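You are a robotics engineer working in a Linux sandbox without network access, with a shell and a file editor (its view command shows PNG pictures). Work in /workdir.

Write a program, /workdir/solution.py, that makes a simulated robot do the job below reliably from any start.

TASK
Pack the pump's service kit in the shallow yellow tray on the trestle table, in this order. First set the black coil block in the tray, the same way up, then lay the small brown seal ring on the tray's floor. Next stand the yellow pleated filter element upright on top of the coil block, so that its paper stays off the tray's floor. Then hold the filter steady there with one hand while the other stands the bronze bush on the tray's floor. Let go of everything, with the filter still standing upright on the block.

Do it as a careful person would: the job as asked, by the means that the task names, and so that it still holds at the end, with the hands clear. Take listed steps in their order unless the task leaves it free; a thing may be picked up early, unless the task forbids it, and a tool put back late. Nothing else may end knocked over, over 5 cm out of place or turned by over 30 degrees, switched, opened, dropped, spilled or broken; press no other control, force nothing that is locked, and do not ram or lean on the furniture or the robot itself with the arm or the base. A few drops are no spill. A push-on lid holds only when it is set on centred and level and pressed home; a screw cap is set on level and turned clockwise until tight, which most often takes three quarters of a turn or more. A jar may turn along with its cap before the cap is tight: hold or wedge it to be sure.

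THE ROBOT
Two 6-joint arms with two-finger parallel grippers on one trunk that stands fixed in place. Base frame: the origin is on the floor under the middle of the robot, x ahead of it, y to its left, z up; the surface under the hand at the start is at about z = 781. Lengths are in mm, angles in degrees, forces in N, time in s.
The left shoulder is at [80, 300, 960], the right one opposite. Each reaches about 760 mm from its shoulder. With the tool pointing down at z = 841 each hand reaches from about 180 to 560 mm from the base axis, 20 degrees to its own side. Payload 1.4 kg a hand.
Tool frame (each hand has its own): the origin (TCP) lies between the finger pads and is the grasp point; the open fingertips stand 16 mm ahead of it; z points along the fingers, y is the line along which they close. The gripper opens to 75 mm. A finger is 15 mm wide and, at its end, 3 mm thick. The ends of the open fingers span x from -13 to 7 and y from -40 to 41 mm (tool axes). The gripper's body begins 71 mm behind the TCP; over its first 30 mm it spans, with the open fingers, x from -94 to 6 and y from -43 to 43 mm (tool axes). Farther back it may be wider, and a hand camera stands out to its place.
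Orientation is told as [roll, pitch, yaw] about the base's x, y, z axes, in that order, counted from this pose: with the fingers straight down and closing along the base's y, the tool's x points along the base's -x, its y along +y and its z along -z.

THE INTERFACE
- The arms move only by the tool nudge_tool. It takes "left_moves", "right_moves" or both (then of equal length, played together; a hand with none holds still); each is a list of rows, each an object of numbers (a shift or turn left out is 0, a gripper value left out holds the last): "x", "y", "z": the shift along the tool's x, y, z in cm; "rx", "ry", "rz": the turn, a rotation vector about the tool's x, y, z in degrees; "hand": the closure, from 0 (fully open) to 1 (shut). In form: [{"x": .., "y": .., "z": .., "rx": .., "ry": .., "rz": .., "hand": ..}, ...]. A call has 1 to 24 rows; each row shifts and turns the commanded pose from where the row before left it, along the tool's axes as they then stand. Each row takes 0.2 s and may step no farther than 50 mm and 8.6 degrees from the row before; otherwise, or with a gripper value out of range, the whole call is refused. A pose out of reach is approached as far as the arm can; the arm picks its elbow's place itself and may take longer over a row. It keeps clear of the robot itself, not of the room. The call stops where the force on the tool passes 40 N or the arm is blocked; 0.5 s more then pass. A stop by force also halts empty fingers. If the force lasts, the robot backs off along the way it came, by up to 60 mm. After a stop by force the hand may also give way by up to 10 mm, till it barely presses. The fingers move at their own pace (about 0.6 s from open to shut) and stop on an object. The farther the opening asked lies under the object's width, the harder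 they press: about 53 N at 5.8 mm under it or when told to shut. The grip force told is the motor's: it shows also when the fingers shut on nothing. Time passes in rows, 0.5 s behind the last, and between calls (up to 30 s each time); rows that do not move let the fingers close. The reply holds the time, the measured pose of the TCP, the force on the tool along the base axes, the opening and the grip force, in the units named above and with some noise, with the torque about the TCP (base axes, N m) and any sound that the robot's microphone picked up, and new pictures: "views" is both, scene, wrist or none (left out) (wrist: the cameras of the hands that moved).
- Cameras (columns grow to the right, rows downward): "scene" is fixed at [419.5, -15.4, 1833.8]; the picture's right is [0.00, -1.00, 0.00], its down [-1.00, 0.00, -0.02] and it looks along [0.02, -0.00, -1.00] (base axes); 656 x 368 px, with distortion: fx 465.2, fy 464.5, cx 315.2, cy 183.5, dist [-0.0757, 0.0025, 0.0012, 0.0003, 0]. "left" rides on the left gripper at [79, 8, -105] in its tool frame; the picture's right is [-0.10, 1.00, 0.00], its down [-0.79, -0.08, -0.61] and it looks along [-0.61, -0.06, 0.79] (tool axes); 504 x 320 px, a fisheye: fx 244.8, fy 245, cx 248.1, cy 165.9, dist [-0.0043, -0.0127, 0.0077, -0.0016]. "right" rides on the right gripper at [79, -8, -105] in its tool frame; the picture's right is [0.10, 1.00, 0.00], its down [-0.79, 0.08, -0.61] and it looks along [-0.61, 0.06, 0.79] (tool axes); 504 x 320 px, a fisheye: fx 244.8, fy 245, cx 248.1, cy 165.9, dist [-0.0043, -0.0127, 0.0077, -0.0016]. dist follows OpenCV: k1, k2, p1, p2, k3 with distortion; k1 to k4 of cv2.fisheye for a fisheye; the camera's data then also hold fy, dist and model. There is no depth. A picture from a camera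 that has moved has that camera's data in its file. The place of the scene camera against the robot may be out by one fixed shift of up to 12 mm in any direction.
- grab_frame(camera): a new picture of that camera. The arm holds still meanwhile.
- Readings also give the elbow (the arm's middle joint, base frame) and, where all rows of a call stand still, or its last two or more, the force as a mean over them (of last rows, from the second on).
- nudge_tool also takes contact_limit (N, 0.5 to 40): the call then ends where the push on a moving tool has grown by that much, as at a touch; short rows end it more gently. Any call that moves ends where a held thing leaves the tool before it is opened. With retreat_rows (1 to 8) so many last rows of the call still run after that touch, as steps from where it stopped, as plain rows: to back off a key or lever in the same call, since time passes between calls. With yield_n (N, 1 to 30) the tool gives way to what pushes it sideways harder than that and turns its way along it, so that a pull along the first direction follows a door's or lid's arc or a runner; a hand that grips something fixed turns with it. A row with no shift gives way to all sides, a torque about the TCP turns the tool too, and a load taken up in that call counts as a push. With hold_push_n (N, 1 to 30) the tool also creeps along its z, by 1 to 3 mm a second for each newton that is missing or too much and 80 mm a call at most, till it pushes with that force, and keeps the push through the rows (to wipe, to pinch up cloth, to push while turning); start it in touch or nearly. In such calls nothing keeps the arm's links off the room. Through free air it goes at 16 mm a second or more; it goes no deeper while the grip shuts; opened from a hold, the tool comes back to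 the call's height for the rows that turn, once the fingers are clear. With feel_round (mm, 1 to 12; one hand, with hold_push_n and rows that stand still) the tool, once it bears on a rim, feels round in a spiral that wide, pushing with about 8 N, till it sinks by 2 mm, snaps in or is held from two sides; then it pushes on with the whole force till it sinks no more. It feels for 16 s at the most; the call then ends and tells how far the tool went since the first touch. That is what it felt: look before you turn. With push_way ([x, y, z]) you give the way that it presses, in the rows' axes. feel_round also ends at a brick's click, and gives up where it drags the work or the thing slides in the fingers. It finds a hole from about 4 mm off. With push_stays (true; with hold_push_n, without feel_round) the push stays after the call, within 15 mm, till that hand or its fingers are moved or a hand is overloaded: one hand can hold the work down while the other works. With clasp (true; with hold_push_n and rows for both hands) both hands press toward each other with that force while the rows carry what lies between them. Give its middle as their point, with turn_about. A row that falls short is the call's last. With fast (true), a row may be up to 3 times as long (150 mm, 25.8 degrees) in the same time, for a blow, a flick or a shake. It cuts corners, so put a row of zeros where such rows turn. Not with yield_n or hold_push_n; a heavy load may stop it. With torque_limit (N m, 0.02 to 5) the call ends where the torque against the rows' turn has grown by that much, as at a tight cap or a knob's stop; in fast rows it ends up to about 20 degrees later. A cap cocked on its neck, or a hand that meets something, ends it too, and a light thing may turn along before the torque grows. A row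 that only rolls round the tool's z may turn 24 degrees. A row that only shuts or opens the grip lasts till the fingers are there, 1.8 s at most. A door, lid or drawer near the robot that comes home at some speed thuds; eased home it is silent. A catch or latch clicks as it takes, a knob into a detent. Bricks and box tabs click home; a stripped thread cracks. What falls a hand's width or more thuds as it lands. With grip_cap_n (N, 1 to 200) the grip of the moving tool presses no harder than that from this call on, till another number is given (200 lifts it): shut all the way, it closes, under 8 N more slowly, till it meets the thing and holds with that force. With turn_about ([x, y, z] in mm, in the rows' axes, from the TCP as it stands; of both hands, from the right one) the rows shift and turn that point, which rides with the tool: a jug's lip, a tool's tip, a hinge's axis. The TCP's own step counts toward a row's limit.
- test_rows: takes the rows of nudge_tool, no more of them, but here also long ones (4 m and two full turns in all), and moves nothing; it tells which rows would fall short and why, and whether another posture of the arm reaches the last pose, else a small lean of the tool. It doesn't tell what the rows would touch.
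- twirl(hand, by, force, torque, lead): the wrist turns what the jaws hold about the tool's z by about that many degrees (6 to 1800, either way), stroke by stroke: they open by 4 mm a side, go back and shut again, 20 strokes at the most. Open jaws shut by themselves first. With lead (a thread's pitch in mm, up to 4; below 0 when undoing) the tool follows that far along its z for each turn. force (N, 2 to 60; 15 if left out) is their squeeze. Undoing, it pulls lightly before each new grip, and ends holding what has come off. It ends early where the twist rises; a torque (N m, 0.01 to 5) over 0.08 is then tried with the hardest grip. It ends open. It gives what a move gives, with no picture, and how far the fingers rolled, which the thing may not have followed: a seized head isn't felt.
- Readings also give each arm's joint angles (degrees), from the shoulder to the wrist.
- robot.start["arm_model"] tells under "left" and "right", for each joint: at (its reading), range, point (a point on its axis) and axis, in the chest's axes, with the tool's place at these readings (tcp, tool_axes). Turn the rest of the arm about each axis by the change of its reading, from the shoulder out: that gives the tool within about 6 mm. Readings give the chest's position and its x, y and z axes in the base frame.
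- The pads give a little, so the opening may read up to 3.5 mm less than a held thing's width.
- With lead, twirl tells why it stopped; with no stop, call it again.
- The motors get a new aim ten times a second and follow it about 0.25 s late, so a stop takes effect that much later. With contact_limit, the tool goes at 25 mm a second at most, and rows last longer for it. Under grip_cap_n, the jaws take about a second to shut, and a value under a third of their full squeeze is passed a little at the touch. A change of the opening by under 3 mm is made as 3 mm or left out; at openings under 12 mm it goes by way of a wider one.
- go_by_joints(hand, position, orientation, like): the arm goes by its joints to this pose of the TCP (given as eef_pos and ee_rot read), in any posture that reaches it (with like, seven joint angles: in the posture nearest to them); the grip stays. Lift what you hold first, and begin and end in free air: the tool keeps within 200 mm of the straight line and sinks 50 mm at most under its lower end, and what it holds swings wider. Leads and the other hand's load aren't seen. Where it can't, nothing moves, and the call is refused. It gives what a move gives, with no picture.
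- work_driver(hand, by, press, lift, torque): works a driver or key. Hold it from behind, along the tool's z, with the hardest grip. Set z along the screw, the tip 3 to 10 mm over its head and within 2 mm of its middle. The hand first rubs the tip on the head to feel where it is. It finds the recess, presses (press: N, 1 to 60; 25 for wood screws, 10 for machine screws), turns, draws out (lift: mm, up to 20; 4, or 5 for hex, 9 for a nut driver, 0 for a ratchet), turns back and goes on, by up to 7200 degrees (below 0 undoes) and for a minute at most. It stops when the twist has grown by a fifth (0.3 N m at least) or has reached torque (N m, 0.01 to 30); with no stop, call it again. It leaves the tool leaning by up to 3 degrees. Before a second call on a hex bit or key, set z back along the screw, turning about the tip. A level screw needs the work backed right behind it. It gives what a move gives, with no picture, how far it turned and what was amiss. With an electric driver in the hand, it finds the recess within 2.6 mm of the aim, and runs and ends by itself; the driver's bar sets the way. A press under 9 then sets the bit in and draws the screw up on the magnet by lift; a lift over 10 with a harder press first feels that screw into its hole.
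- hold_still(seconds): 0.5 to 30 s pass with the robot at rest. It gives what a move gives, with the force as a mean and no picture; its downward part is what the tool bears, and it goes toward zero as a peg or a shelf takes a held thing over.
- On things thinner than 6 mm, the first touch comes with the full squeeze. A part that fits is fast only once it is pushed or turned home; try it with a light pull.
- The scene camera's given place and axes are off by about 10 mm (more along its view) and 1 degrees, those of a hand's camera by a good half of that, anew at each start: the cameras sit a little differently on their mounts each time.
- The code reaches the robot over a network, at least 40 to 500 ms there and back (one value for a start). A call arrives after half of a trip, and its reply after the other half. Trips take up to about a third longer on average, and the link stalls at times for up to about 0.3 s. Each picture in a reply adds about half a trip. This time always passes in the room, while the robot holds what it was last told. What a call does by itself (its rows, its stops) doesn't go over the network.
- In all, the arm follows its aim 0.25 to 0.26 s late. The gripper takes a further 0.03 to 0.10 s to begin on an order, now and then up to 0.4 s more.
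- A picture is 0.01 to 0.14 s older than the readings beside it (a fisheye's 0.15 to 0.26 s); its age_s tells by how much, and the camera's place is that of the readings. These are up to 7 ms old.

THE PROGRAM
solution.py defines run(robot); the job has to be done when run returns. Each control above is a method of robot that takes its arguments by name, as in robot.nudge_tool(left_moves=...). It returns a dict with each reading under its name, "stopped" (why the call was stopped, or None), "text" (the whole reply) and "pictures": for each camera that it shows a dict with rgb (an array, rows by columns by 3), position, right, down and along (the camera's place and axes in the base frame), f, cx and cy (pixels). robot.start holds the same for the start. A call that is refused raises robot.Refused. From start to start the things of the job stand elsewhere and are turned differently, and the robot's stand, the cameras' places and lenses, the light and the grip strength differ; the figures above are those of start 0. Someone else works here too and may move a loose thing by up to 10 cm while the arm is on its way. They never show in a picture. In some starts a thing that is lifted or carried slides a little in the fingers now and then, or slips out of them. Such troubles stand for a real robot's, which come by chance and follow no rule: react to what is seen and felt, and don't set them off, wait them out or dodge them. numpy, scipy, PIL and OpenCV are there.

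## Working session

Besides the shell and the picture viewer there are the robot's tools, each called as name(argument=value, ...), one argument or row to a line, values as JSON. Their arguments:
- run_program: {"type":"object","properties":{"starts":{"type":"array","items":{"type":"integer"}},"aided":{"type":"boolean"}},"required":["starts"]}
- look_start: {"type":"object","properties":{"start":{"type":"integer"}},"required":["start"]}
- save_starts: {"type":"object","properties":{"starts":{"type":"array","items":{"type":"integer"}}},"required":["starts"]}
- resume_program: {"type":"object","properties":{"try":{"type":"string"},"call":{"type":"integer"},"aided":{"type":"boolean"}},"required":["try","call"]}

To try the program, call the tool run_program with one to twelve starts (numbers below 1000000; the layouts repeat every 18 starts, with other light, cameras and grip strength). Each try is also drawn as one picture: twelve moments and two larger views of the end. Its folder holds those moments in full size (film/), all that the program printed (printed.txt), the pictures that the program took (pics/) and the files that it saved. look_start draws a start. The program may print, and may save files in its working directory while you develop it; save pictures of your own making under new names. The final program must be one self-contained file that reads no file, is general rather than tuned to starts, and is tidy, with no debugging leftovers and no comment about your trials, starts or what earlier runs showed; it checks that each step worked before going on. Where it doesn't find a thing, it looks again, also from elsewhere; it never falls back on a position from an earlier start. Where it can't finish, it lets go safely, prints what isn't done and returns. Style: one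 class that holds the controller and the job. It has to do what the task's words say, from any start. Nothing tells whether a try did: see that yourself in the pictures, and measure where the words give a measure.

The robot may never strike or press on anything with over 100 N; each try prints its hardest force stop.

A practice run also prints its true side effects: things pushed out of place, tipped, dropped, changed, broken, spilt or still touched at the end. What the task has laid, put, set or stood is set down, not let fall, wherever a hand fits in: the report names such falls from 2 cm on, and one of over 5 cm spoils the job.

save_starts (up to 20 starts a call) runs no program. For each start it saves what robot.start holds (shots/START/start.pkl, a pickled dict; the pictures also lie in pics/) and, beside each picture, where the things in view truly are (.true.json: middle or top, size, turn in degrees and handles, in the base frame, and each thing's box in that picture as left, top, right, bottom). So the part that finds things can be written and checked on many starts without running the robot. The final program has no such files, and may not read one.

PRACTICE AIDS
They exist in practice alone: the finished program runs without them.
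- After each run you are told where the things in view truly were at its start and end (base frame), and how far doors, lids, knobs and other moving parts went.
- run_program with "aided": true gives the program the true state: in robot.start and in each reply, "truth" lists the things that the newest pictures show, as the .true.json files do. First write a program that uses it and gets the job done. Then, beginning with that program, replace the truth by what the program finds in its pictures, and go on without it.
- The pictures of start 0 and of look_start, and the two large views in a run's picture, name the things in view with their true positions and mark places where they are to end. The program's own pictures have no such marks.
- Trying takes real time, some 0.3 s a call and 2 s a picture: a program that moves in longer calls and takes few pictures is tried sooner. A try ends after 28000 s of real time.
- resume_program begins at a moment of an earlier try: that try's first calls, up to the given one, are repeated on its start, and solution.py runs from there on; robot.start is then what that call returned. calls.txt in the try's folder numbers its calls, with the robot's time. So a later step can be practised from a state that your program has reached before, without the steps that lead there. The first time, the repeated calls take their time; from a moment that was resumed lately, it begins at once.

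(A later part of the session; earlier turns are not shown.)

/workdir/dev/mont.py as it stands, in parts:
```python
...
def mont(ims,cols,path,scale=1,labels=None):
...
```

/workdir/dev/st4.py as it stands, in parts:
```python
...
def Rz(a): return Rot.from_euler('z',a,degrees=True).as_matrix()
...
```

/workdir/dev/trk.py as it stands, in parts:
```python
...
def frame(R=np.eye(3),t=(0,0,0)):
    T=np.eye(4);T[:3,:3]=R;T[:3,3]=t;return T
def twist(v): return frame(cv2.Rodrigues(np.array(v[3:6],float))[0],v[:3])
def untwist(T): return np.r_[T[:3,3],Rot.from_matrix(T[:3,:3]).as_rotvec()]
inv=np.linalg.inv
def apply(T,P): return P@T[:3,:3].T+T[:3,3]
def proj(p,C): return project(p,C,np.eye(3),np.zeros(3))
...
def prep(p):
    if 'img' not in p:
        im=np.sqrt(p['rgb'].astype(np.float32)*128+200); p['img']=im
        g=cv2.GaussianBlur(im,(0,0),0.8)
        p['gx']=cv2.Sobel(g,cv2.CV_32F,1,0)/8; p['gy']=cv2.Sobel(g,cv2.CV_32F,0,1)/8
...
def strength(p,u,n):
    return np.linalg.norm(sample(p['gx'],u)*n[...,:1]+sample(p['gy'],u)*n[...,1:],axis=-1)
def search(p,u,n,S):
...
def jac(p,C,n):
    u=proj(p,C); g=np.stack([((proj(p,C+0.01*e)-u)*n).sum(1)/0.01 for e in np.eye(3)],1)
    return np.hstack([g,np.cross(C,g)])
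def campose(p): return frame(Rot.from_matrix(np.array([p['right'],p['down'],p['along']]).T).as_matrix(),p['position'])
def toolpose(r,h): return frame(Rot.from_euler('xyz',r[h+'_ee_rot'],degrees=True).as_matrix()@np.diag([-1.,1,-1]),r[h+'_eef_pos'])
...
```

```bash
cd /workdir/dev; cat > st6.py <<'E'
from st4 import *
def ik(T,h):
    W=apply(T,np.array([-44,0,-166.2]))-[60,300 if h=='left' else -300,960]
    a0=np.arctan2(W[1],W[0]); R=Rz(np.degrees(a0)).T@T[:3,:3]
    ph=np.arctan2(R[0,2],R[2,2])%(2*np.pi); a4=np.arcsin(-R[1,2]); a5=np.arctan2(R[1,0],R[1,1])
    r=np.hypot(W[0],W[1])-20-74*np.sin(ph); z=W[2]-74*np.cos(ph); l=np.hypot(245,60)
    e=np.arccos(np.clip((r*r+z*z-264**2-l*l)/(2*264*l),-1,1)); a1=np.arctan2(r,z)-np.arctan2(l*np.sin(e),264+l*np.cos(e)); a2=e+np.arctan2(60,245)
    return np.degrees([a0,a1,a2,ph-a1-a2,a4,a5])
np.set_printoptions(precision=2)
for run in ['004_start2','004_start15']:
  L=pickle.load(open(f'../runs/{run}/log.pkl','rb'))
  for h in['left','right'][:1+(run=='004_start2')]:
    prev=None
    for tag,c,r in L:
        if not tag.startswith(h): continue
        qc=ik(frame(c[h][1],c[h][0]),h); qm=ik(toolpose(r,h),h)
        if prev is not None: print(run,tag,'step',np.round(qc-prev),'err',qm-qc)
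        prev=qc
E
python3 st6.py
```

```text
004_start2 left1 step [-5. -4.  6. -2. -0. 45.] err [ 0.27  0.8  -0.43  0.27  0.07 -0.53]
004_start2 left2 step [-12.  -3.   4.  -1.  -0.  43.] err [ 0.12  0.73 -0.27  0.13  0.22 -0.48]
004_start2 left3 step [  31.    3.   -4.    1.    0. -134.] err [-0.1   0.92 -0.53  0.32 -0.14  0.3 ]
004_start2 left4 step [-13.  -7.  10.  -3.   0. -38.] err [ 0.06  0.59 -0.3   0.31 -0.07  0.16]
004_start2 left5 step [ -2.  13. -20.  -8.   0.  83.] err [ 0.25 -0.21 -0.5   0.41 -0.17 -0.24]
004_start2 left6 step [ -1.  -4.   8.  -5. -10. -29.] err [ 0.27  0.99 -0.8   0.49  0.22  0.32]
004_start2 left7 step [ 2.  0.  0.  0. 20. 59.] err [-0.32 -0.61  0.45 -0.46 -0.48 -0.69]
004_start2 left8 step [ -6.  14. -21.   0. -10. -29.] err [ 0.31 -0.82  0.7  -0.58  0.48  0.37]
004_start2 left9 step [  0.   3.  -2. -11.   0.  -0.] err [ 0.29 -0.15 -0.77  0.61  0.25  0.07]
004_start2 left10 step [ -0. -32.  50. -18.  -0.  -0.] err [ 0.26  0.86 -0.81  0.75  0.18 -0.03]
004_start2 left11 step [  0. -22.  24.  -3.   0.   0.] err [ 0.04  0.61 -0.44  0.33  0.06 -0.21]
004_start2 left12 step [  0.   7. -12.  30.  -0.   0.] err [ 0.17 -0.4   0.53 -0.33  0.18 -0.13]
004_start2 left13 step [ 19.   9. -10.   2.   5.  28.] err [ 0.04 -1.07  1.2  -0.76 -0.1  -0.5 ]
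004_start2 left14 step [-29.  24. -33.   8.  -5. -28.] err [ 0.23 -0.79  0.73 -0.54  0.22  0.13]
004_start2 left15 step [15.  1. -0.  9.  0.  0.] err [ 0.05 -0.33  0.42 -0.59  0.2  -0.05]
004_start2 right1 step [  5.  -4.   6.  -2.   0. -45.] err [-0.17  1.07 -0.64  0.13 -0.    0.43]
004_start2 right2 step [ 12.  -3.   4.  -1.   0. -43.] err [-0.33  0.79 -0.33  0.04 -0.02  0.47]
004_start2 right3 step [-31.   3.  -4.   1.  -0. 134.] err [ 0.34  0.58 -0.05 -0.04  0.07 -0.16]
004_start2 right4 step [13. -7. 10. -3. -0. 38.] err [-0.11  0.69 -0.43  0.15 -0.05 -0.21]
004_start2 right5 step [  2.  13. -20.  -8.  -0. -83.] err [-0.16 -0.52  0.28  0.24  0.17  0.62]
004_start2 right6 step [ 1. -4.  8. -5. 10. 29.] err [-0.19  0.91 -0.41  0.09 -0.4  -0.36]
004_start2 right7 step [ -2.   0.   0.   0. -20. -59.] err [ 0.31 -0.43  0.36 -0.24  0.33  0.43]
004_start2 right8 step [  6.  14. -21.   0.  10.  29.] err [-0.08 -0.84  0.94 -0.4  -0.19  0.02]
004_start2 right9 step [  0.   3.  -2. -11.  -0.   0.] err [-0.03 -1.    1.14 -0.13 -0.05  0.22]
004_start2 right10 step [  0. -32.  50. -18.   0.   0.] err [-0.16  0.78 -0.51  0.03 -0.18  0.03]
004_start2 right11 step [ -0. -22.  24.  -3.  -0.  -0.] err [-0.25  0.46 -0.18 -0.48 -0.4  -0.29]
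004_start2 right12 step [  0.   7. -12.  30.   0.  -0.] err [ 0.06 -0.19  0.28 -0.5   0.23  0.16]
004_start2 right13 step [-19.   9. -10.   2.  -5. -28.] err [ 0.18 -0.73  1.16 -0.74  0.59  0.4 ]
004_start2 right14 step [ 29.  24. -33.   8.   5.  28.] err [-0.25 -0.52  0.7  -0.47 -0.44 -0.24]
004_start2 right15 step [-15.   1.  -0.   9.  -0.  -0.] err [ 0.13 -0.59  0.84 -0.35 -0.1   0.43]
004_start15 left1 step [-5. -4.  6. -2. -0. 45.] err [ 0.22  0.68 -0.21  0.24 -0.   -0.28]
004_start15 left2 step [-12.  -3.   4.  -1.  -0.  43.] err [ 0.28  0.8  -0.26  0.27  0.02 -0.22]
004_start15 left3 step [  31.    3.   -4.    1.    0. -134.] err [-0.1   0.75 -0.28  0.3  -0.07  0.4 ]
004_start15 left4 step [-13.  -7.  10.  -3.   0. -38.] err [ 0.24  1.05 -0.75  0.4   0.01  0.34]
004_start15 left5 step [ -2.  13. -20.  -8.   0.  83.] err [ 0.11 -0.35 -0.07  0.12 -0.55 -0.56]
004_start15 left6 step [ -1.  -4.   8.  -5. -10. -29.] err [ 0.03  0.7  -0.05  0.19  0.17  0.26]
004_start15 left7 step [ 2.  0.  0.  0. 20. 59.] err [-0.1  -0.91  0.95 -0.66 -0.05 -0.49]
004_start15 left8 step [ -6.  14. -21.   0. -10. -29.] err [ 0.35 -1.52  2.24 -1.62  0.55  0.32]
004_start15 left9 step [  0.   3.  -2. -11.   0.  -0.] err [ 0.31 -0.63  0.35 -0.12  0.25 -0.07]
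004_start15 left10 step [ -0. -32.  50. -18.  -0.  -0.] err [ 0.1   0.83 -0.48  0.45  0.13 -0.25]
004_start15 left11 step [  0. -22.  24.  -3.   0.   0.] err [-0.2   0.58 -0.43  0.45 -0.09 -0.58]
004_start15 left12 step [  0.   7. -12.  30.  -0.   0.] err [-0.17 -0.37  0.59 -0.32  0.22 -0.46]
004_start15 left13 step [ 19.   9. -10.   2.   5.  28.] err [-0.32 -0.39  0.76 -0.7  -0.18 -0.64]
004_start15 left14 step [-29.  24. -33.   8.  -5. -28.] err [ 0.3  -0.83  0.82 -0.69  0.62  0.1 ]
004_start15 left15 step [15.  1. -0.  9.  0.  0.] err [-0.11  0.05 -0.17 -0.09  0.2   0.19]
```

```bash
cd /workdir/dev; export OMP_NUM_THREADS=1 OPENBLAS_NUM_THREADS=1; cat > st7.py <<'E'
from trk import *; from mont import mont
from scipy.optimize import least_squares
import glob
np.set_printoptions(precision=2)
def mount(h):
    s=1 if h=='left' else -1
    R=np.array([[-0.098*s,0.995,0],[-0.787,-0.078*s,-0.612],[-0.609,-0.0595*s,0.791]]).T
    return frame(Rot.from_matrix(R).as_matrix(),[79.2,7.9*s,-104.9])
sets={}
for i in range(18):
    s=pickle.load(open(f'../shots/{i}/start.pkl','rb'))
    for h in('left','right'): sets[i,h]=[(s['pictures'][h],s[h+'_opening'])]
rel={'left':[],'right':[]}
for f in glob.glob('../runs/00[24]*/log.pkl'):
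    i=int(f.split('start')[1].split('/')[0])
    for tag,c,r in pickle.load(open(f,'rb')):
        for h in('left','right'):
            if h in r['pictures']: rel[h].append(untwist(inv(mount(h))@inv(toolpose(r,h))@campose(r['pictures'][h])))
            if h in r['pictures'] and (tag in('grip','a','d','f','g','e') or tag[-1] in '058'): sets[i,h].append((r['pictures'][h],r[h+'_opening']))
for h in rel: print(h,np.mean(rel[h],0)*[1,1,1,57,57,57],np.std(rel[h],0)*[1,1,1,57,57,57])
# g: X0, tipY, kneeZ,kneeY, shZ,shY, xTip,xKnee,xSh, yinKnee,yinSh
g=np.array([6,1.5,-13,6,-52,23,-1,-22,-52,0.3,1.5]);g0=g.copy()
def pts(g,op):
    P=[];T=[]
    for s in(-1,1):
        o=[[g[0],g[1],16],[g[0],g[3],g[2]],[g[0],g[5],g[4]]]; i=[[g[6],0,16],[g[7],g[9],-13],[g[8],g[10],-45]]
        segs=[(o[0],o[1],10),(o[1],o[2],14),([g[0],0,16],o[0],2)]+([(i[0],i[1],10),(i[1],i[2],10)] if op>50 else [])
        for a,b,n in segs:
            a=np.array(a,float);b=np.array(b,float)
            for k in range(n): P.append((a+(b-a)*(k+.5)/n+[0,op/2,0])*[1,s,1]);T.append((b-a)/n*[1,s,1])
    return np.array(P),np.array(T)
X={k:np.zeros(6) for k in sets}
def un(p,op,g,x,h):
    P,T=pts(g,op); M=inv(mount(h)@twist(x)); C=apply(M,P); u=proj(p,C); t=proj(p,apply(M,P+T*.1))-u; t/=np.linalg.norm(t,axis=1)[:,None]
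    return C,u,np.stack([-t[:,1],t[:,0]],1)
for k,S in sets.items():
    for p,op in S: prep(p)
    a=np.arange(-14,14.1,1);grid=np.stack(np.meshgrid(a,a,a[::2]),-1).reshape(-1,3);sc=0
    for p,op in S[:3]:
        C,u,n=un(p,op,g,X[k],k[1]); m=strength(p,proj(p,C[None]-grid[:,None]),n[None]); sc=sc+(m/(m+3)).mean(1)
    X[k][:3]=grid[sc.argmax()]
for S_ in(5,4,3,3,2,2,2,2):
    Hg=np.diag(1/np.full(len(g),5.)**2); bg=Hg@(g0-g); store={}; res=[]
    for k,S in sets.items():
        pr=np.diag(1/np.r_[[4]*3,[0.01]*3]**2); H=pr.copy(); b=-pr@X[k]; Hx=np.zeros((6,len(g)))
        for p,op in S:
            C,u,n=un(p,op,g,X[k],k[1]); d,w=search(p,u,n,S_); w=w/(1+(d/(S_/3))**2)**2/np.sqrt(len(S))
            Jx=-jac(p,C,n); Jg=np.stack([((un(p,op,g+.01*e,X[k],k[1])[1]-u)*n).sum(1)/.01 for e in np.eye(len(g))],1)
            H+=Jx.T@(Jx*w[:,None]); b+=Jx.T@(w*d); Hx+=Jx.T@(Jg*w[:,None]); Hg+=Jg.T@(Jg*w[:,None]); bg+=Jg.T@(w*d)
            if op>74: res.append((d,w))
        Hg-=Hx.T@inv(H)@Hx; bg-=Hx.T@inv(H)@b; store[k]=(H,b,Hx)
    dg=np.linalg.solve(Hg,bg); g+=dg
    for k,(H,b,Hx) in store.items(): X[k]+=np.linalg.solve(H,b-Hx@dg)
    print(g)
d=np.array([r[0] for r in res]);w=np.array([r[1] for r in res]);print((d*w).sum(0)/w.sum(0))
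A=np.array(list(X.values()))*[1,1,1,57.3,57.3,57.3];print(A.mean(0),A.std(0),np.abs(A).max(0))
for i in(2,9,13,15):
    for h in('left','right'): print(i,h,X[i,h]*[1,1,1,57.3,57.3,57.3])
ims=[]
for k in [(0,'left'),(0,'right'),(5,'right'),(8,'right'),(7,'left'),(17,'left')]:
    p,op=sets[k][0]; im=cv2.resize(np.uint8(255*(p['rgb'][110:300,70:440]/255.)**.6),None,fx=2,fy=2,interpolation=cv2.INTER_CUBIC)
    for u in un(p,op,g,X[k],k[1])[1]: cv2.circle(im,(int((u[0]-70)*2+1),int((u[1]-110)*2+1)),1,(0,255,0))
    ims.append(im)
mont(ims,2,'a.png')
E
time python3 st7.py
```

```text
left [-0.04  0.06  0.07 -0.   -0.02 -0.04] [0.4  0.36 0.39 0.08 0.06 0.05]
right [ 0.08  0.15 -0.24  0.   -0.02  0.05] [0.35 0.27 0.28 0.07 0.06 0.05]
[  7.62   0.7  -14.32   6.31 -52.38  22.14  -1.74 -23.96 -53.13  -0.42   1.68]
[  7.85   0.64 -15.38   6.48 -52.46  21.91  -2.54 -22.84 -53.76  -0.65   1.96]
[  7.96   0.58 -15.61   6.44 -52.5   21.8   -2.83 -22.51 -54.03  -0.72   2.04]
[  8.02   0.54 -15.71   6.41 -52.53  21.74  -2.95 -22.39 -54.07  -0.75   2.05]
[  8.09   0.51 -15.59   6.36 -52.53  21.74  -3.22 -22.25 -54.11  -0.81   2.04]
[  8.13   0.5  -15.53   6.34 -52.53  21.76  -3.36 -22.26 -54.18  -0.82   2.04]
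[  8.15   0.51 -15.49   6.33 -52.52  21.77  -3.45 -22.3  -54.23  -0.81   2.04]
[  8.16   0.51 -15.46   6.33 -52.52  21.78  -3.51 -22.35 -54.26  -0.8    2.04]
[ 0.23 -0.18  0.03 -0.   -0.01 -0.03 -0.04 -0.11 -0.1  -0.06  0.   -0.05 -0.01  0.02 -0.04 -0.   -0.03 -0.02  0.    0.01  0.01  0.01  0.02 -0.09  0.23  0.15  0.2   0.09  0.03 -0.01 -0.09 -0.24 -0.2
 -0.11 -0.02  0.08  0.13  0.14  0.12  0.08  0.04  0.    0.01 -0.05 -0.02  0.01 -0.05  0.24 -0.1  -0.08 -0.07 -0.07 -0.07 -0.03 -0.   -0.01  0.02  0.03  0.01  0.01 -0.   -0.01  0.01 -0.02 -0.02 -0.03
 -0.03 -0.03 -0.01  0.07  0.09 -0.01 -0.18 -0.04  0.01  0.08  0.13  0.26  0.29  0.14  0.02 -0.07 -0.11 -0.08 -0.05 -0.04  0.01  0.05  0.09  0.07  0.04  0.09]
[ 0.32  0.72 -1.01 -0.    0.12  0.05] [3.07 3.26 5.53 0.25 0.23 0.29] [ 6.1   7.57 11.92  0.62  0.76  0.53]
2 left [-0.25  1.25 -4.88  0.01 -0.05  0.41]
2 right [ 6.1   4.79 -6.23  0.18  0.35 -0.13]
9 left [-1.43  1.02  0.5  -0.51  0.24  0.17]
9 right [-2.3   0.71  0.43 -0.04  0.04 -0.33]
13 left [ 2.36  0.32 -1.39 -0.05 -0.24 -0.4 ]
13 right [ 4.94  3.57  2.04 -0.31  0.55 -0.09]
15 left [ 3.04 -1.5  -0.11 -0.2  -0.02 -0.15]
15 right [ 2.31  3.7   1.64  0.09  0.07 -0.03]
real	0m24.942s
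user	0m23.550s
sys	0m2.035s
```

View /workdir/dev/a.png

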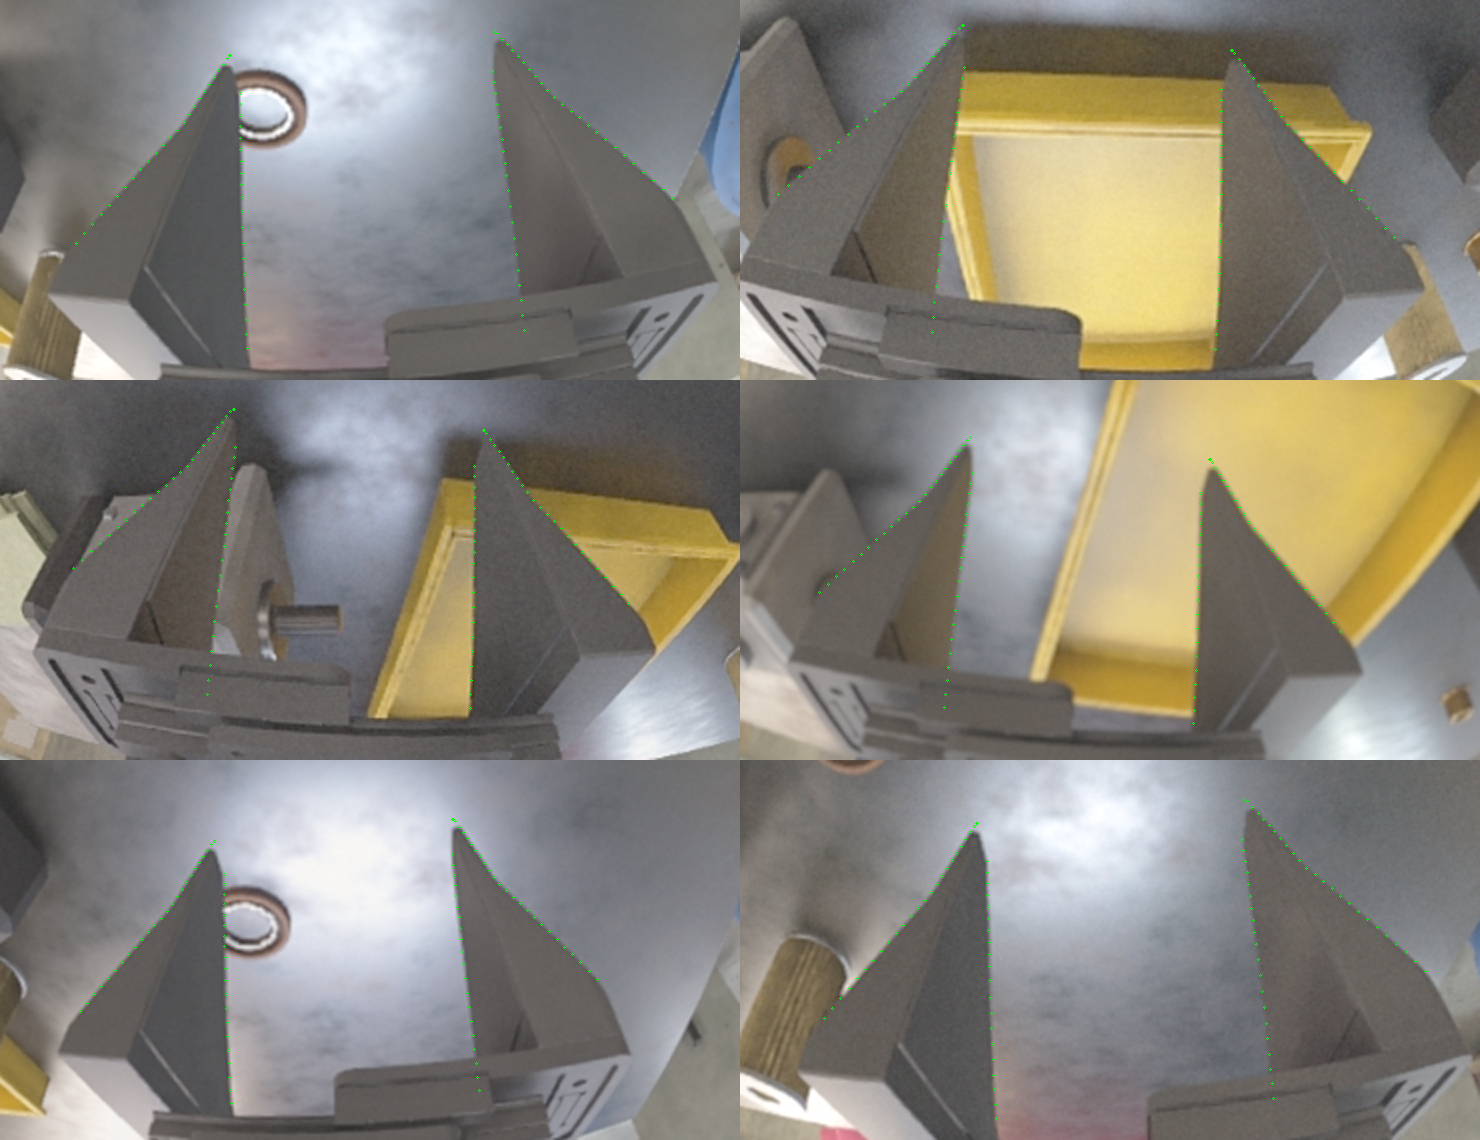

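```bash
cd /workdir; ls; ls dev runs runs/*; cat solution.py; cat dev/trk.py
```

```text
dev
m0.png
m1.png
m2.png
pics
runs
shots
solution.py
start0
dev:
a.png
cams.pkl
lib0.py
mont.py
ov0.py
st1.py
st2.py
st3.py
st4.py
st5.py
st6.py
st7.py
trk.py

runs:
002_start0
002_start7
003_start13
003_start15
003_start2
003_start9
004_start13
004_start15
004_start2
004_start9

runs/002_start0:
calls.txt
film
film.png
log.pkl
pics
printed.txt
solution.py

runs/002_start7:
calls.txt
film
film.png
log.pkl
pics
printed.txt
solution.py

runs/003_start13:
calls.txt
film
film.png
pics
printed.txt
solution.py

runs/003_start15:
calls.txt
film
film.png
pics
printed.txt
solution.py

runs/003_start2:
calls.txt
film
film.png
pics
printed.txt
solution.py

runs/003_start9:
calls.txt
film
film.png
pics
printed.txt
solution.py

runs/004_start13:
calls.txt
film
film.png
log.pkl
out.txt
pics
printed.txt
solution.py

runs/004_start15:
calls.txt
film
film.png
log.pkl
out.txt
pics
printed.txt
solution.py

runs/004_start2:
calls.txt
film
film.png
log.pkl
out.txt
pics
printed.txt
solution.py

runs/004_start9:
calls.txt
film
film.png
log.pkl
out.txt
pics
printed.txt
solution.py
import numpy as np, pickle
from scipy.spatial.transform import Rotation as Rot
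D=np.diag([-1.,1,-1])
def pose(r,h):
    return np.array(r[h+'_eef_pos'],float), Rot.from_euler('xyz',r[h+'_ee_rot'],degrees=True).as_matrix()@D
def ori(head,tilt,roll=0):
    return Rot.from_euler('ZYZ',[head,180-tilt,roll],degrees=True).as_matrix()
def run(robot):
    log=[];F=open('out.txt','w')
    last=robot.start
    cmd={h:pose(last,h) for h in('left','right')}
    def rec(tag,r):
        log.append((tag,{h:(cmd[h][0].copy(),cmd[h][1].copy()) for h in cmd},dict(r)))
        for h in ('left','right'):
            p,R=pose(r,h)
            print(tag,h,'t',r['time'],'err',np.round(p-cmd[h][0],1),np.round(Rot.from_matrix(R@cmd[h][1].T).as_rotvec(degrees=True),1),'F',r[h+'_force'],r[h+'_joint angles'],r['stopped'],file=F)
    def rows(h,p1,R1,n):
        p0,R0=cmd[h]; rv=Rot.from_matrix(R0.T@R1).as_rotvec()/n
        out=[];R=R0
        for i in range(n):
            d=R.T@(p1-p0)/n/10
            out.append(dict(x=d[0],y=d[1],z=d[2],rx=np.degrees(rv[0]),ry=np.degrees(rv[1]),rz=np.degrees(rv[2])))
            R=R@Rot.from_rotvec(rv).as_matrix()
        cmd[h]=(np.array(p1,float),R1)
        return out
    def move(tag,T,views='both',hand=None):
        n=2
        for h,(p,R) in T.items():
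            n=max(n,int(np.ceil(np.linalg.norm(np.array(p)-cmd[h][0])/30)),int(np.ceil(np.degrees(Rot.from_matrix(cmd[h][1].T@R).magnitude())/7)))
        kw={h+'_moves':rows(h,np.array(p,float),R,n)+[{},{}] for h,(p,R) in T.items()}
        if hand is not None:
            for k in kw:
                kw[k][0]['hand']=hand; kw[k]+= [{},{}]
        while len(list(kw.values())[0])>24:
            robot.nudge_tool(**{k:v[:20] for k,v in kw.items()}); kw={k:v[20:] for k,v in kw.items()}
        r=robot.nudge_tool(views=views,**kw); rec(tag,r); return r
    L,Rr='left','right'
    move('up',{L:([395,300,960],ori(0,0)),Rr:([395,-300,960],ori(0,0))})
    rng=np.random.default_rng(1)
    for h,sg in((L,1),(Rr,-1)):
        for k,(rad,hd,tilt,roll,yaw) in enumerate([(380,-25,0,0,0),(380,-25,0,50,0),(400,-35,0,95,0),(380,-15,0,-50,0),(380,-30,0,-90,0),(450,-25,15,0,0),(450,-25,20,0,30),(450,-25,20,0,-30),(520,-30,25,0,0),(570,-30,35,0,0),(450,-30,35,0,0),(350,-30,35,0,0),(280,-30,10,0,0),(320,-10,10,0,-30),(420,-40,10,0,0),(380,-25,0,0,0)]):
            hd*=sg
            p=[60+rad*np.cos(np.radians(hd)),sg*300+rad*np.sin(np.radians(hd)),955]
            move(h+str(k),{h:(p,ori(hd+yaw*sg,tilt,roll*sg))},views='wrist')
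        move('back',{h:([350,sg*400,960],ori(0,0))})
    pickle.dump(log,open('log.pkl','wb'))
import numpy as np, cv2, pickle
from scipy.spatial import ConvexHull
from scipy.spatial.transform import Rotation as Rot
from lib0 import project
np.set_printoptions(precision=1,suppress=True,linewidth=200)
def frame(R=np.eye(3),t=(0,0,0)):
    T=np.eye(4);T[:3,:3]=R;T[:3,3]=t;return T
def twist(v): return frame(cv2.Rodrigues(np.array(v[3:6],float))[0],v[:3])
def untwist(T): return np.r_[T[:3,3],Rot.from_matrix(T[:3,:3]).as_rotvec()]
inv=np.linalg.inv
def apply(T,P): return P@T[:3,:3].T+T[:3,3]
def proj(p,C): return project(p,C,np.eye(3),np.zeros(3))
def circ(r,z,n=40,c=(0,0)):
    a=np.arange(n)*2*np.pi/n; return np.stack([c[0]+r*np.cos(a),c[1]+r*np.sin(a),np.full(n,float(z))],1)
def box(x,y,z0,z1): return np.array([[a*x,b*y,z] for a in(-1,1) for b in(-1,1) for z in(z0,z1)],float)
def shape(parts,marks,step):
    hulls=[];E=[]
    for k,V in enumerate(parts):
        H=ConvexHull(V); hulls.append(np.unique(H.equations.round(5),axis=0))
        for f,(s,nb) in enumerate(zip(H.simplices,H.neighbors)):
            for j in range(3):
                n1,n2=H.equations[f,:3],H.equations[nb[j],:3]
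                if nb[j]<f or n1@n2>0.9999: continue
                a,b=V[s[(j+1)%3]],V[s[(j+2)%3]]; n=max(1,round(np.linalg.norm(b-a)/step))
                for i in range(n): E.append(np.r_[a+(b-a)*(i+.5)/n,(b-a)/n,n1,n2,n1@n2<0.9,k])
    for k,V in enumerate(marks):
        for a,b in zip(V,np.roll(V,-1,0)): E.append(np.r_[(a+b)/2,b-a,0,0,1,0,0,1,1,len(parts)+k])
    E=np.array(E)
    return dict(hulls=hulls,P=E[:,:3],T=E[:,3:6],n1=E[:,6:9],n2=E[:,9:12],crease=E[:,12]>0,part=E[:,13].astype(int))
def tube(r,z0,z1): return np.vstack([circ(r,z0),circ(r,z1)])
def chamf(c,cb=None):
    return np.vstack([box(65-c,30-c,0,65),box(65,30-c,c,65-c),box(65-c,30,c,65-c)])
DIM=dict(rim_o=4.,rim_h=4.,rim_i=4.,rim_z=45.3,ch=8.,stud=40.,stud_r=4.,stud_z=66.7,sleeve=18.,bore=11.8,fl=4.,cap=3.,paper=30.,hole=11.8,ring_i=17.,ring_r=25.7)
def shapes(d):
    rect=lambda x,y,z: np.vstack([np.linspace(a,b,20,endpoint=False) for a,b in zip([[x,y,z],[-x,y,z],[-x,-y,z],[x,-y,z]],[[-x,y,z],[-x,-y,z],[x,-y,z],[x,y,z]])])
    return {
    'kit tray':shape([box(150,100,0,d['rim_z']-1),box(150+d['rim_o'],100+d['rim_o'],d['rim_z']-d['rim_h'],d['rim_z'])],[],8),
    'coil block':shape([chamf(d['ch'])],[circ(d['stud_r'],d['stud_z'],10,(s*d['stud'],0)) for s in(-1,1)],4),
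    'large bronze bush':shape([tube(22,0,d['fl']),tube(d['sleeve'],1,34)],[circ(d['bore'],34,30)],3),
    'filter element':shape([tube(31,0,d['cap']),tube(31,120-d['cap'],120),tube(d['paper'],1,119)],[circ(d['hole'],120,20)],5),
    'small shaft seal':shape([tube(d['ring_r'],0,10)],[],4)}
def blocked(hulls,P,c,grow):
    out=np.zeros(len(P),bool)
    for H in hulls:
        a=P@H[:,:3].T+H[:,3]-grow; b=H[:,:3]@c+H[:,3]-grow
        t=a/np.where(np.abs(a-b)<1e-9,1e-9,a-b)
        t0=np.where(a>0,np.where(b>0,2,t),0).max(1); t1=np.where(b>0,np.where(a>0,-1,t),1).min(1)
        out|=t0<t1
    return out
def finger_parts(op):
    out=[]
    for s in(-1,1):
        sec=lambda z,x0,y0,y1: [[x,s*(op/2+y),z] for x in(x0,6) for y in(y0,y1)]
        out.append(np.array(sec(16,0,0,1.5)+sec(-13,-22,0,6)));out.append(np.array(sec(-13,-22,0,6)+sec(-50,-52,1,23)+sec(-68,-66,1,23)))
    out.append(np.array([[x,y,z] for x in(-94,6) for y in(-45,45) for z in(-68,-140)],float))
    out.append(np.array([[x,op/2+y,z] for x in(-5,6) for y in(-34,23) for z in(-60,-72)],float))
    return out
def hull_eq(V): return np.unique(ConvexHull(V).equations.round(5),axis=0)
def visible(sh,T,p,occl):
    "T: object in camera. occl: list of (hulls,T,grow)"
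    c=inv(T)[:3,3]; v=c-sh['P']
    f1=(v*sh['n1']).sum(1)>0; f2=(v*sh['n2']).sum(1)>0
    k=np.flatnonzero((f1!=f2)|(f1&f2&sh['crease']))
    k=k[~blocked(sh['hulls'],sh['P'][k],c,-0.15)]
    C=apply(T,sh['P'][k]); u=proj(p,C)
    h,w=p['rgb'].shape[:2]
    ok=(C[:,2]>10)&(u[:,0]>3)&(u[:,0]<w-4)&(u[:,1]>3)&(u[:,1]<h-4)
    if p['model']=='fisheye': ok&=np.hypot(u[:,0]-p['cx'],u[:,1]-p['cy'])<250
    for hulls,To,g in occl:
        Ti=inv(To); ok&=~blocked(hulls,apply(Ti,C),Ti[:3,3],g)
    k=k[ok];u=u[ok]
    t=proj(p,apply(T,sh['P'][k]+sh['T'][k]))-u; l=np.linalg.norm(t,axis=1)+1e-9
    return k,u,np.stack([-t[:,1],t[:,0]],1)/l[:,None],np.minimum(l/3,1),(f1!=f2)[k]
def prep(p):
    if 'img' not in p:
        im=np.sqrt(p['rgb'].astype(np.float32)*128+200); p['img']=im
        g=cv2.GaussianBlur(im,(0,0),0.8)
        p['gx']=cv2.Sobel(g,cv2.CV_32F,1,0)/8; p['gy']=cv2.Sobel(g,cv2.CV_32F,0,1)/8
def sample(im,u):
    u=u.astype(np.float32); s=u.shape[:-1]
    return cv2.remap(im,u.reshape(s[0],-1,2),None,cv2.INTER_LINEAR,borderMode=cv2.BORDER_REPLICATE).reshape(s+(-1,))
def strength(p,u,n):
    return np.linalg.norm(sample(p['gx'],u)*n[...,:1]+sample(p['gy'],u)*n[...,1:],axis=-1)
def search(p,u,n,S):
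    s=np.arange(-S-1,S+1.01,0.5)
    m=strength(p,u[:,None]+s[None,:,None]*n[:,None],n[:,None])
    pk=(m[:,1:-1]>=m[:,:-2])&(m[:,1:-1]>m[:,2:])
    sc=np.where(pk,np.sqrt(m[:,1:-1])*np.exp(-.5*(s[1:-1]/S*1.3)**2),0)
    j=sc.argmax(1)+1;i=np.arange(len(u))
    a,b,c=m[i,j-1],m[i,j],m[i,j+1]
    d=s[j]+0.5*0.5*(a-c)/np.minimum(a-2*b+c,-1e-6)
    w=np.where(sc.max(1)>0,np.clip((b-1.5)/4,0,1),0)
    return np.clip(d,-S-1,S+1),w
def jac(p,C,n):
    u=proj(p,C); g=np.stack([((proj(p,C+0.01*e)-u)*n).sum(1)/0.01 for e in np.eye(3)],1)
    return np.hstack([g,np.cross(C,g)])
def campose(p): return frame(Rot.from_matrix(np.array([p['right'],p['down'],p['along']]).T).as_matrix(),p['position'])
def toolpose(r,h): return frame(Rot.from_euler('xyz',r[h+'_ee_rot'],degrees=True).as_matrix()@np.diag([-1.,1,-1]),r[h+'_eef_pos'])
def truthpose(th): 
    return frame(Rot.from_euler('z',th['yaw'],degrees=True).as_matrix(),[th['centre'][0],th['centre'][1],th['foot_top_z'][0]])
def gather(p,Tc,objs,SH,hand):
    out=[]
    for name,To in objs.items():
        oc=[(SH[m]['hulls'],inv(Tc)@Tm,1.5) for m,Tm in objs.items() if m!=name and not(m=='kit tray' and False)]+hand
        k,u,n,w,sil=visible(SH[name],inv(Tc)@To,p,oc)
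        if name=='kit tray': k,u,n,w=k[sil],u[sil],n[sil],w[sil]
        if len(k): out.append((name,k,apply(inv(Tc)@To,SH[name]['P'][k]),u,n,w))
    return out
def fitcam(p,Tc,objs,SH,hand,coarse=True,pivot=(0,0,0),rng=7):
    prep(p)
    G=gather(p,Tc,objs,SH,hand)
    if not G: return Tc,0,None,[]
    if coarse:
        C=np.vstack([g[2] for g in G]);n=np.vstack([g[4] for g in G]);w=np.hstack([g[5]/np.sqrt(g[5].sum()+5) for g in G]);u=np.vstack([g[3] for g in G])
        Tp=frame(t=pivot)
        a=np.radians(np.arange(-rng,rng+.1,0.5)); grid=np.stack(np.meshgrid(a,a,a[::2]),-1).reshape(-1,3)
        sub=np.random.default_rng(0).permutation(len(C))[:300];C,n,w=C[sub],n[sub],w[sub]
        Rs=Rot.from_rotvec(grid).as_matrix()
        U=proj(p,np.einsum('gij,nj->gni',Rs,C-pivot)+pivot)
        g2=dict(gx=cv2.GaussianBlur(p['gx'],(0,0),1),gy=cv2.GaussianBlur(p['gy'],(0,0),1))
        m=strength(g2,U,n[None]); sc=(m/(m+4))@w
        Tc=Tc@inv(Tp@frame(Rs[sc.argmax()])@inv(Tp))
    T0=Tc
    for S in(6,5,4,3,3,2,2,2):
        G=gather(p,Tc,objs,SH,hand)
        if not G: return Tc,0,None,[]
        C=np.vstack([g[2] for g in G]);n=np.vstack([g[4] for g in G]);w0=np.hstack([g[5] for g in G]);u=np.vstack([g[3] for g in G])
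        d,w=search(p,u,n,S); J=jac(p,C,n); x=np.zeros(6)
        pr=np.diag(1/np.r_[[10]*3,[0.05]*3]**2)
        for it in range(4):
            r=d-J@x; ww=w*w0/(1+(r/(S/4))**2)**2
            H=J.T@(J*ww[:,None]); x=np.linalg.solve(H+pr,J.T@(ww*d)-pr@untwist(inv(Tc)@T0))
        Tc=Tc@inv(twist(x))
    return Tc,ww.sum()/w0.sum(),H,G
```

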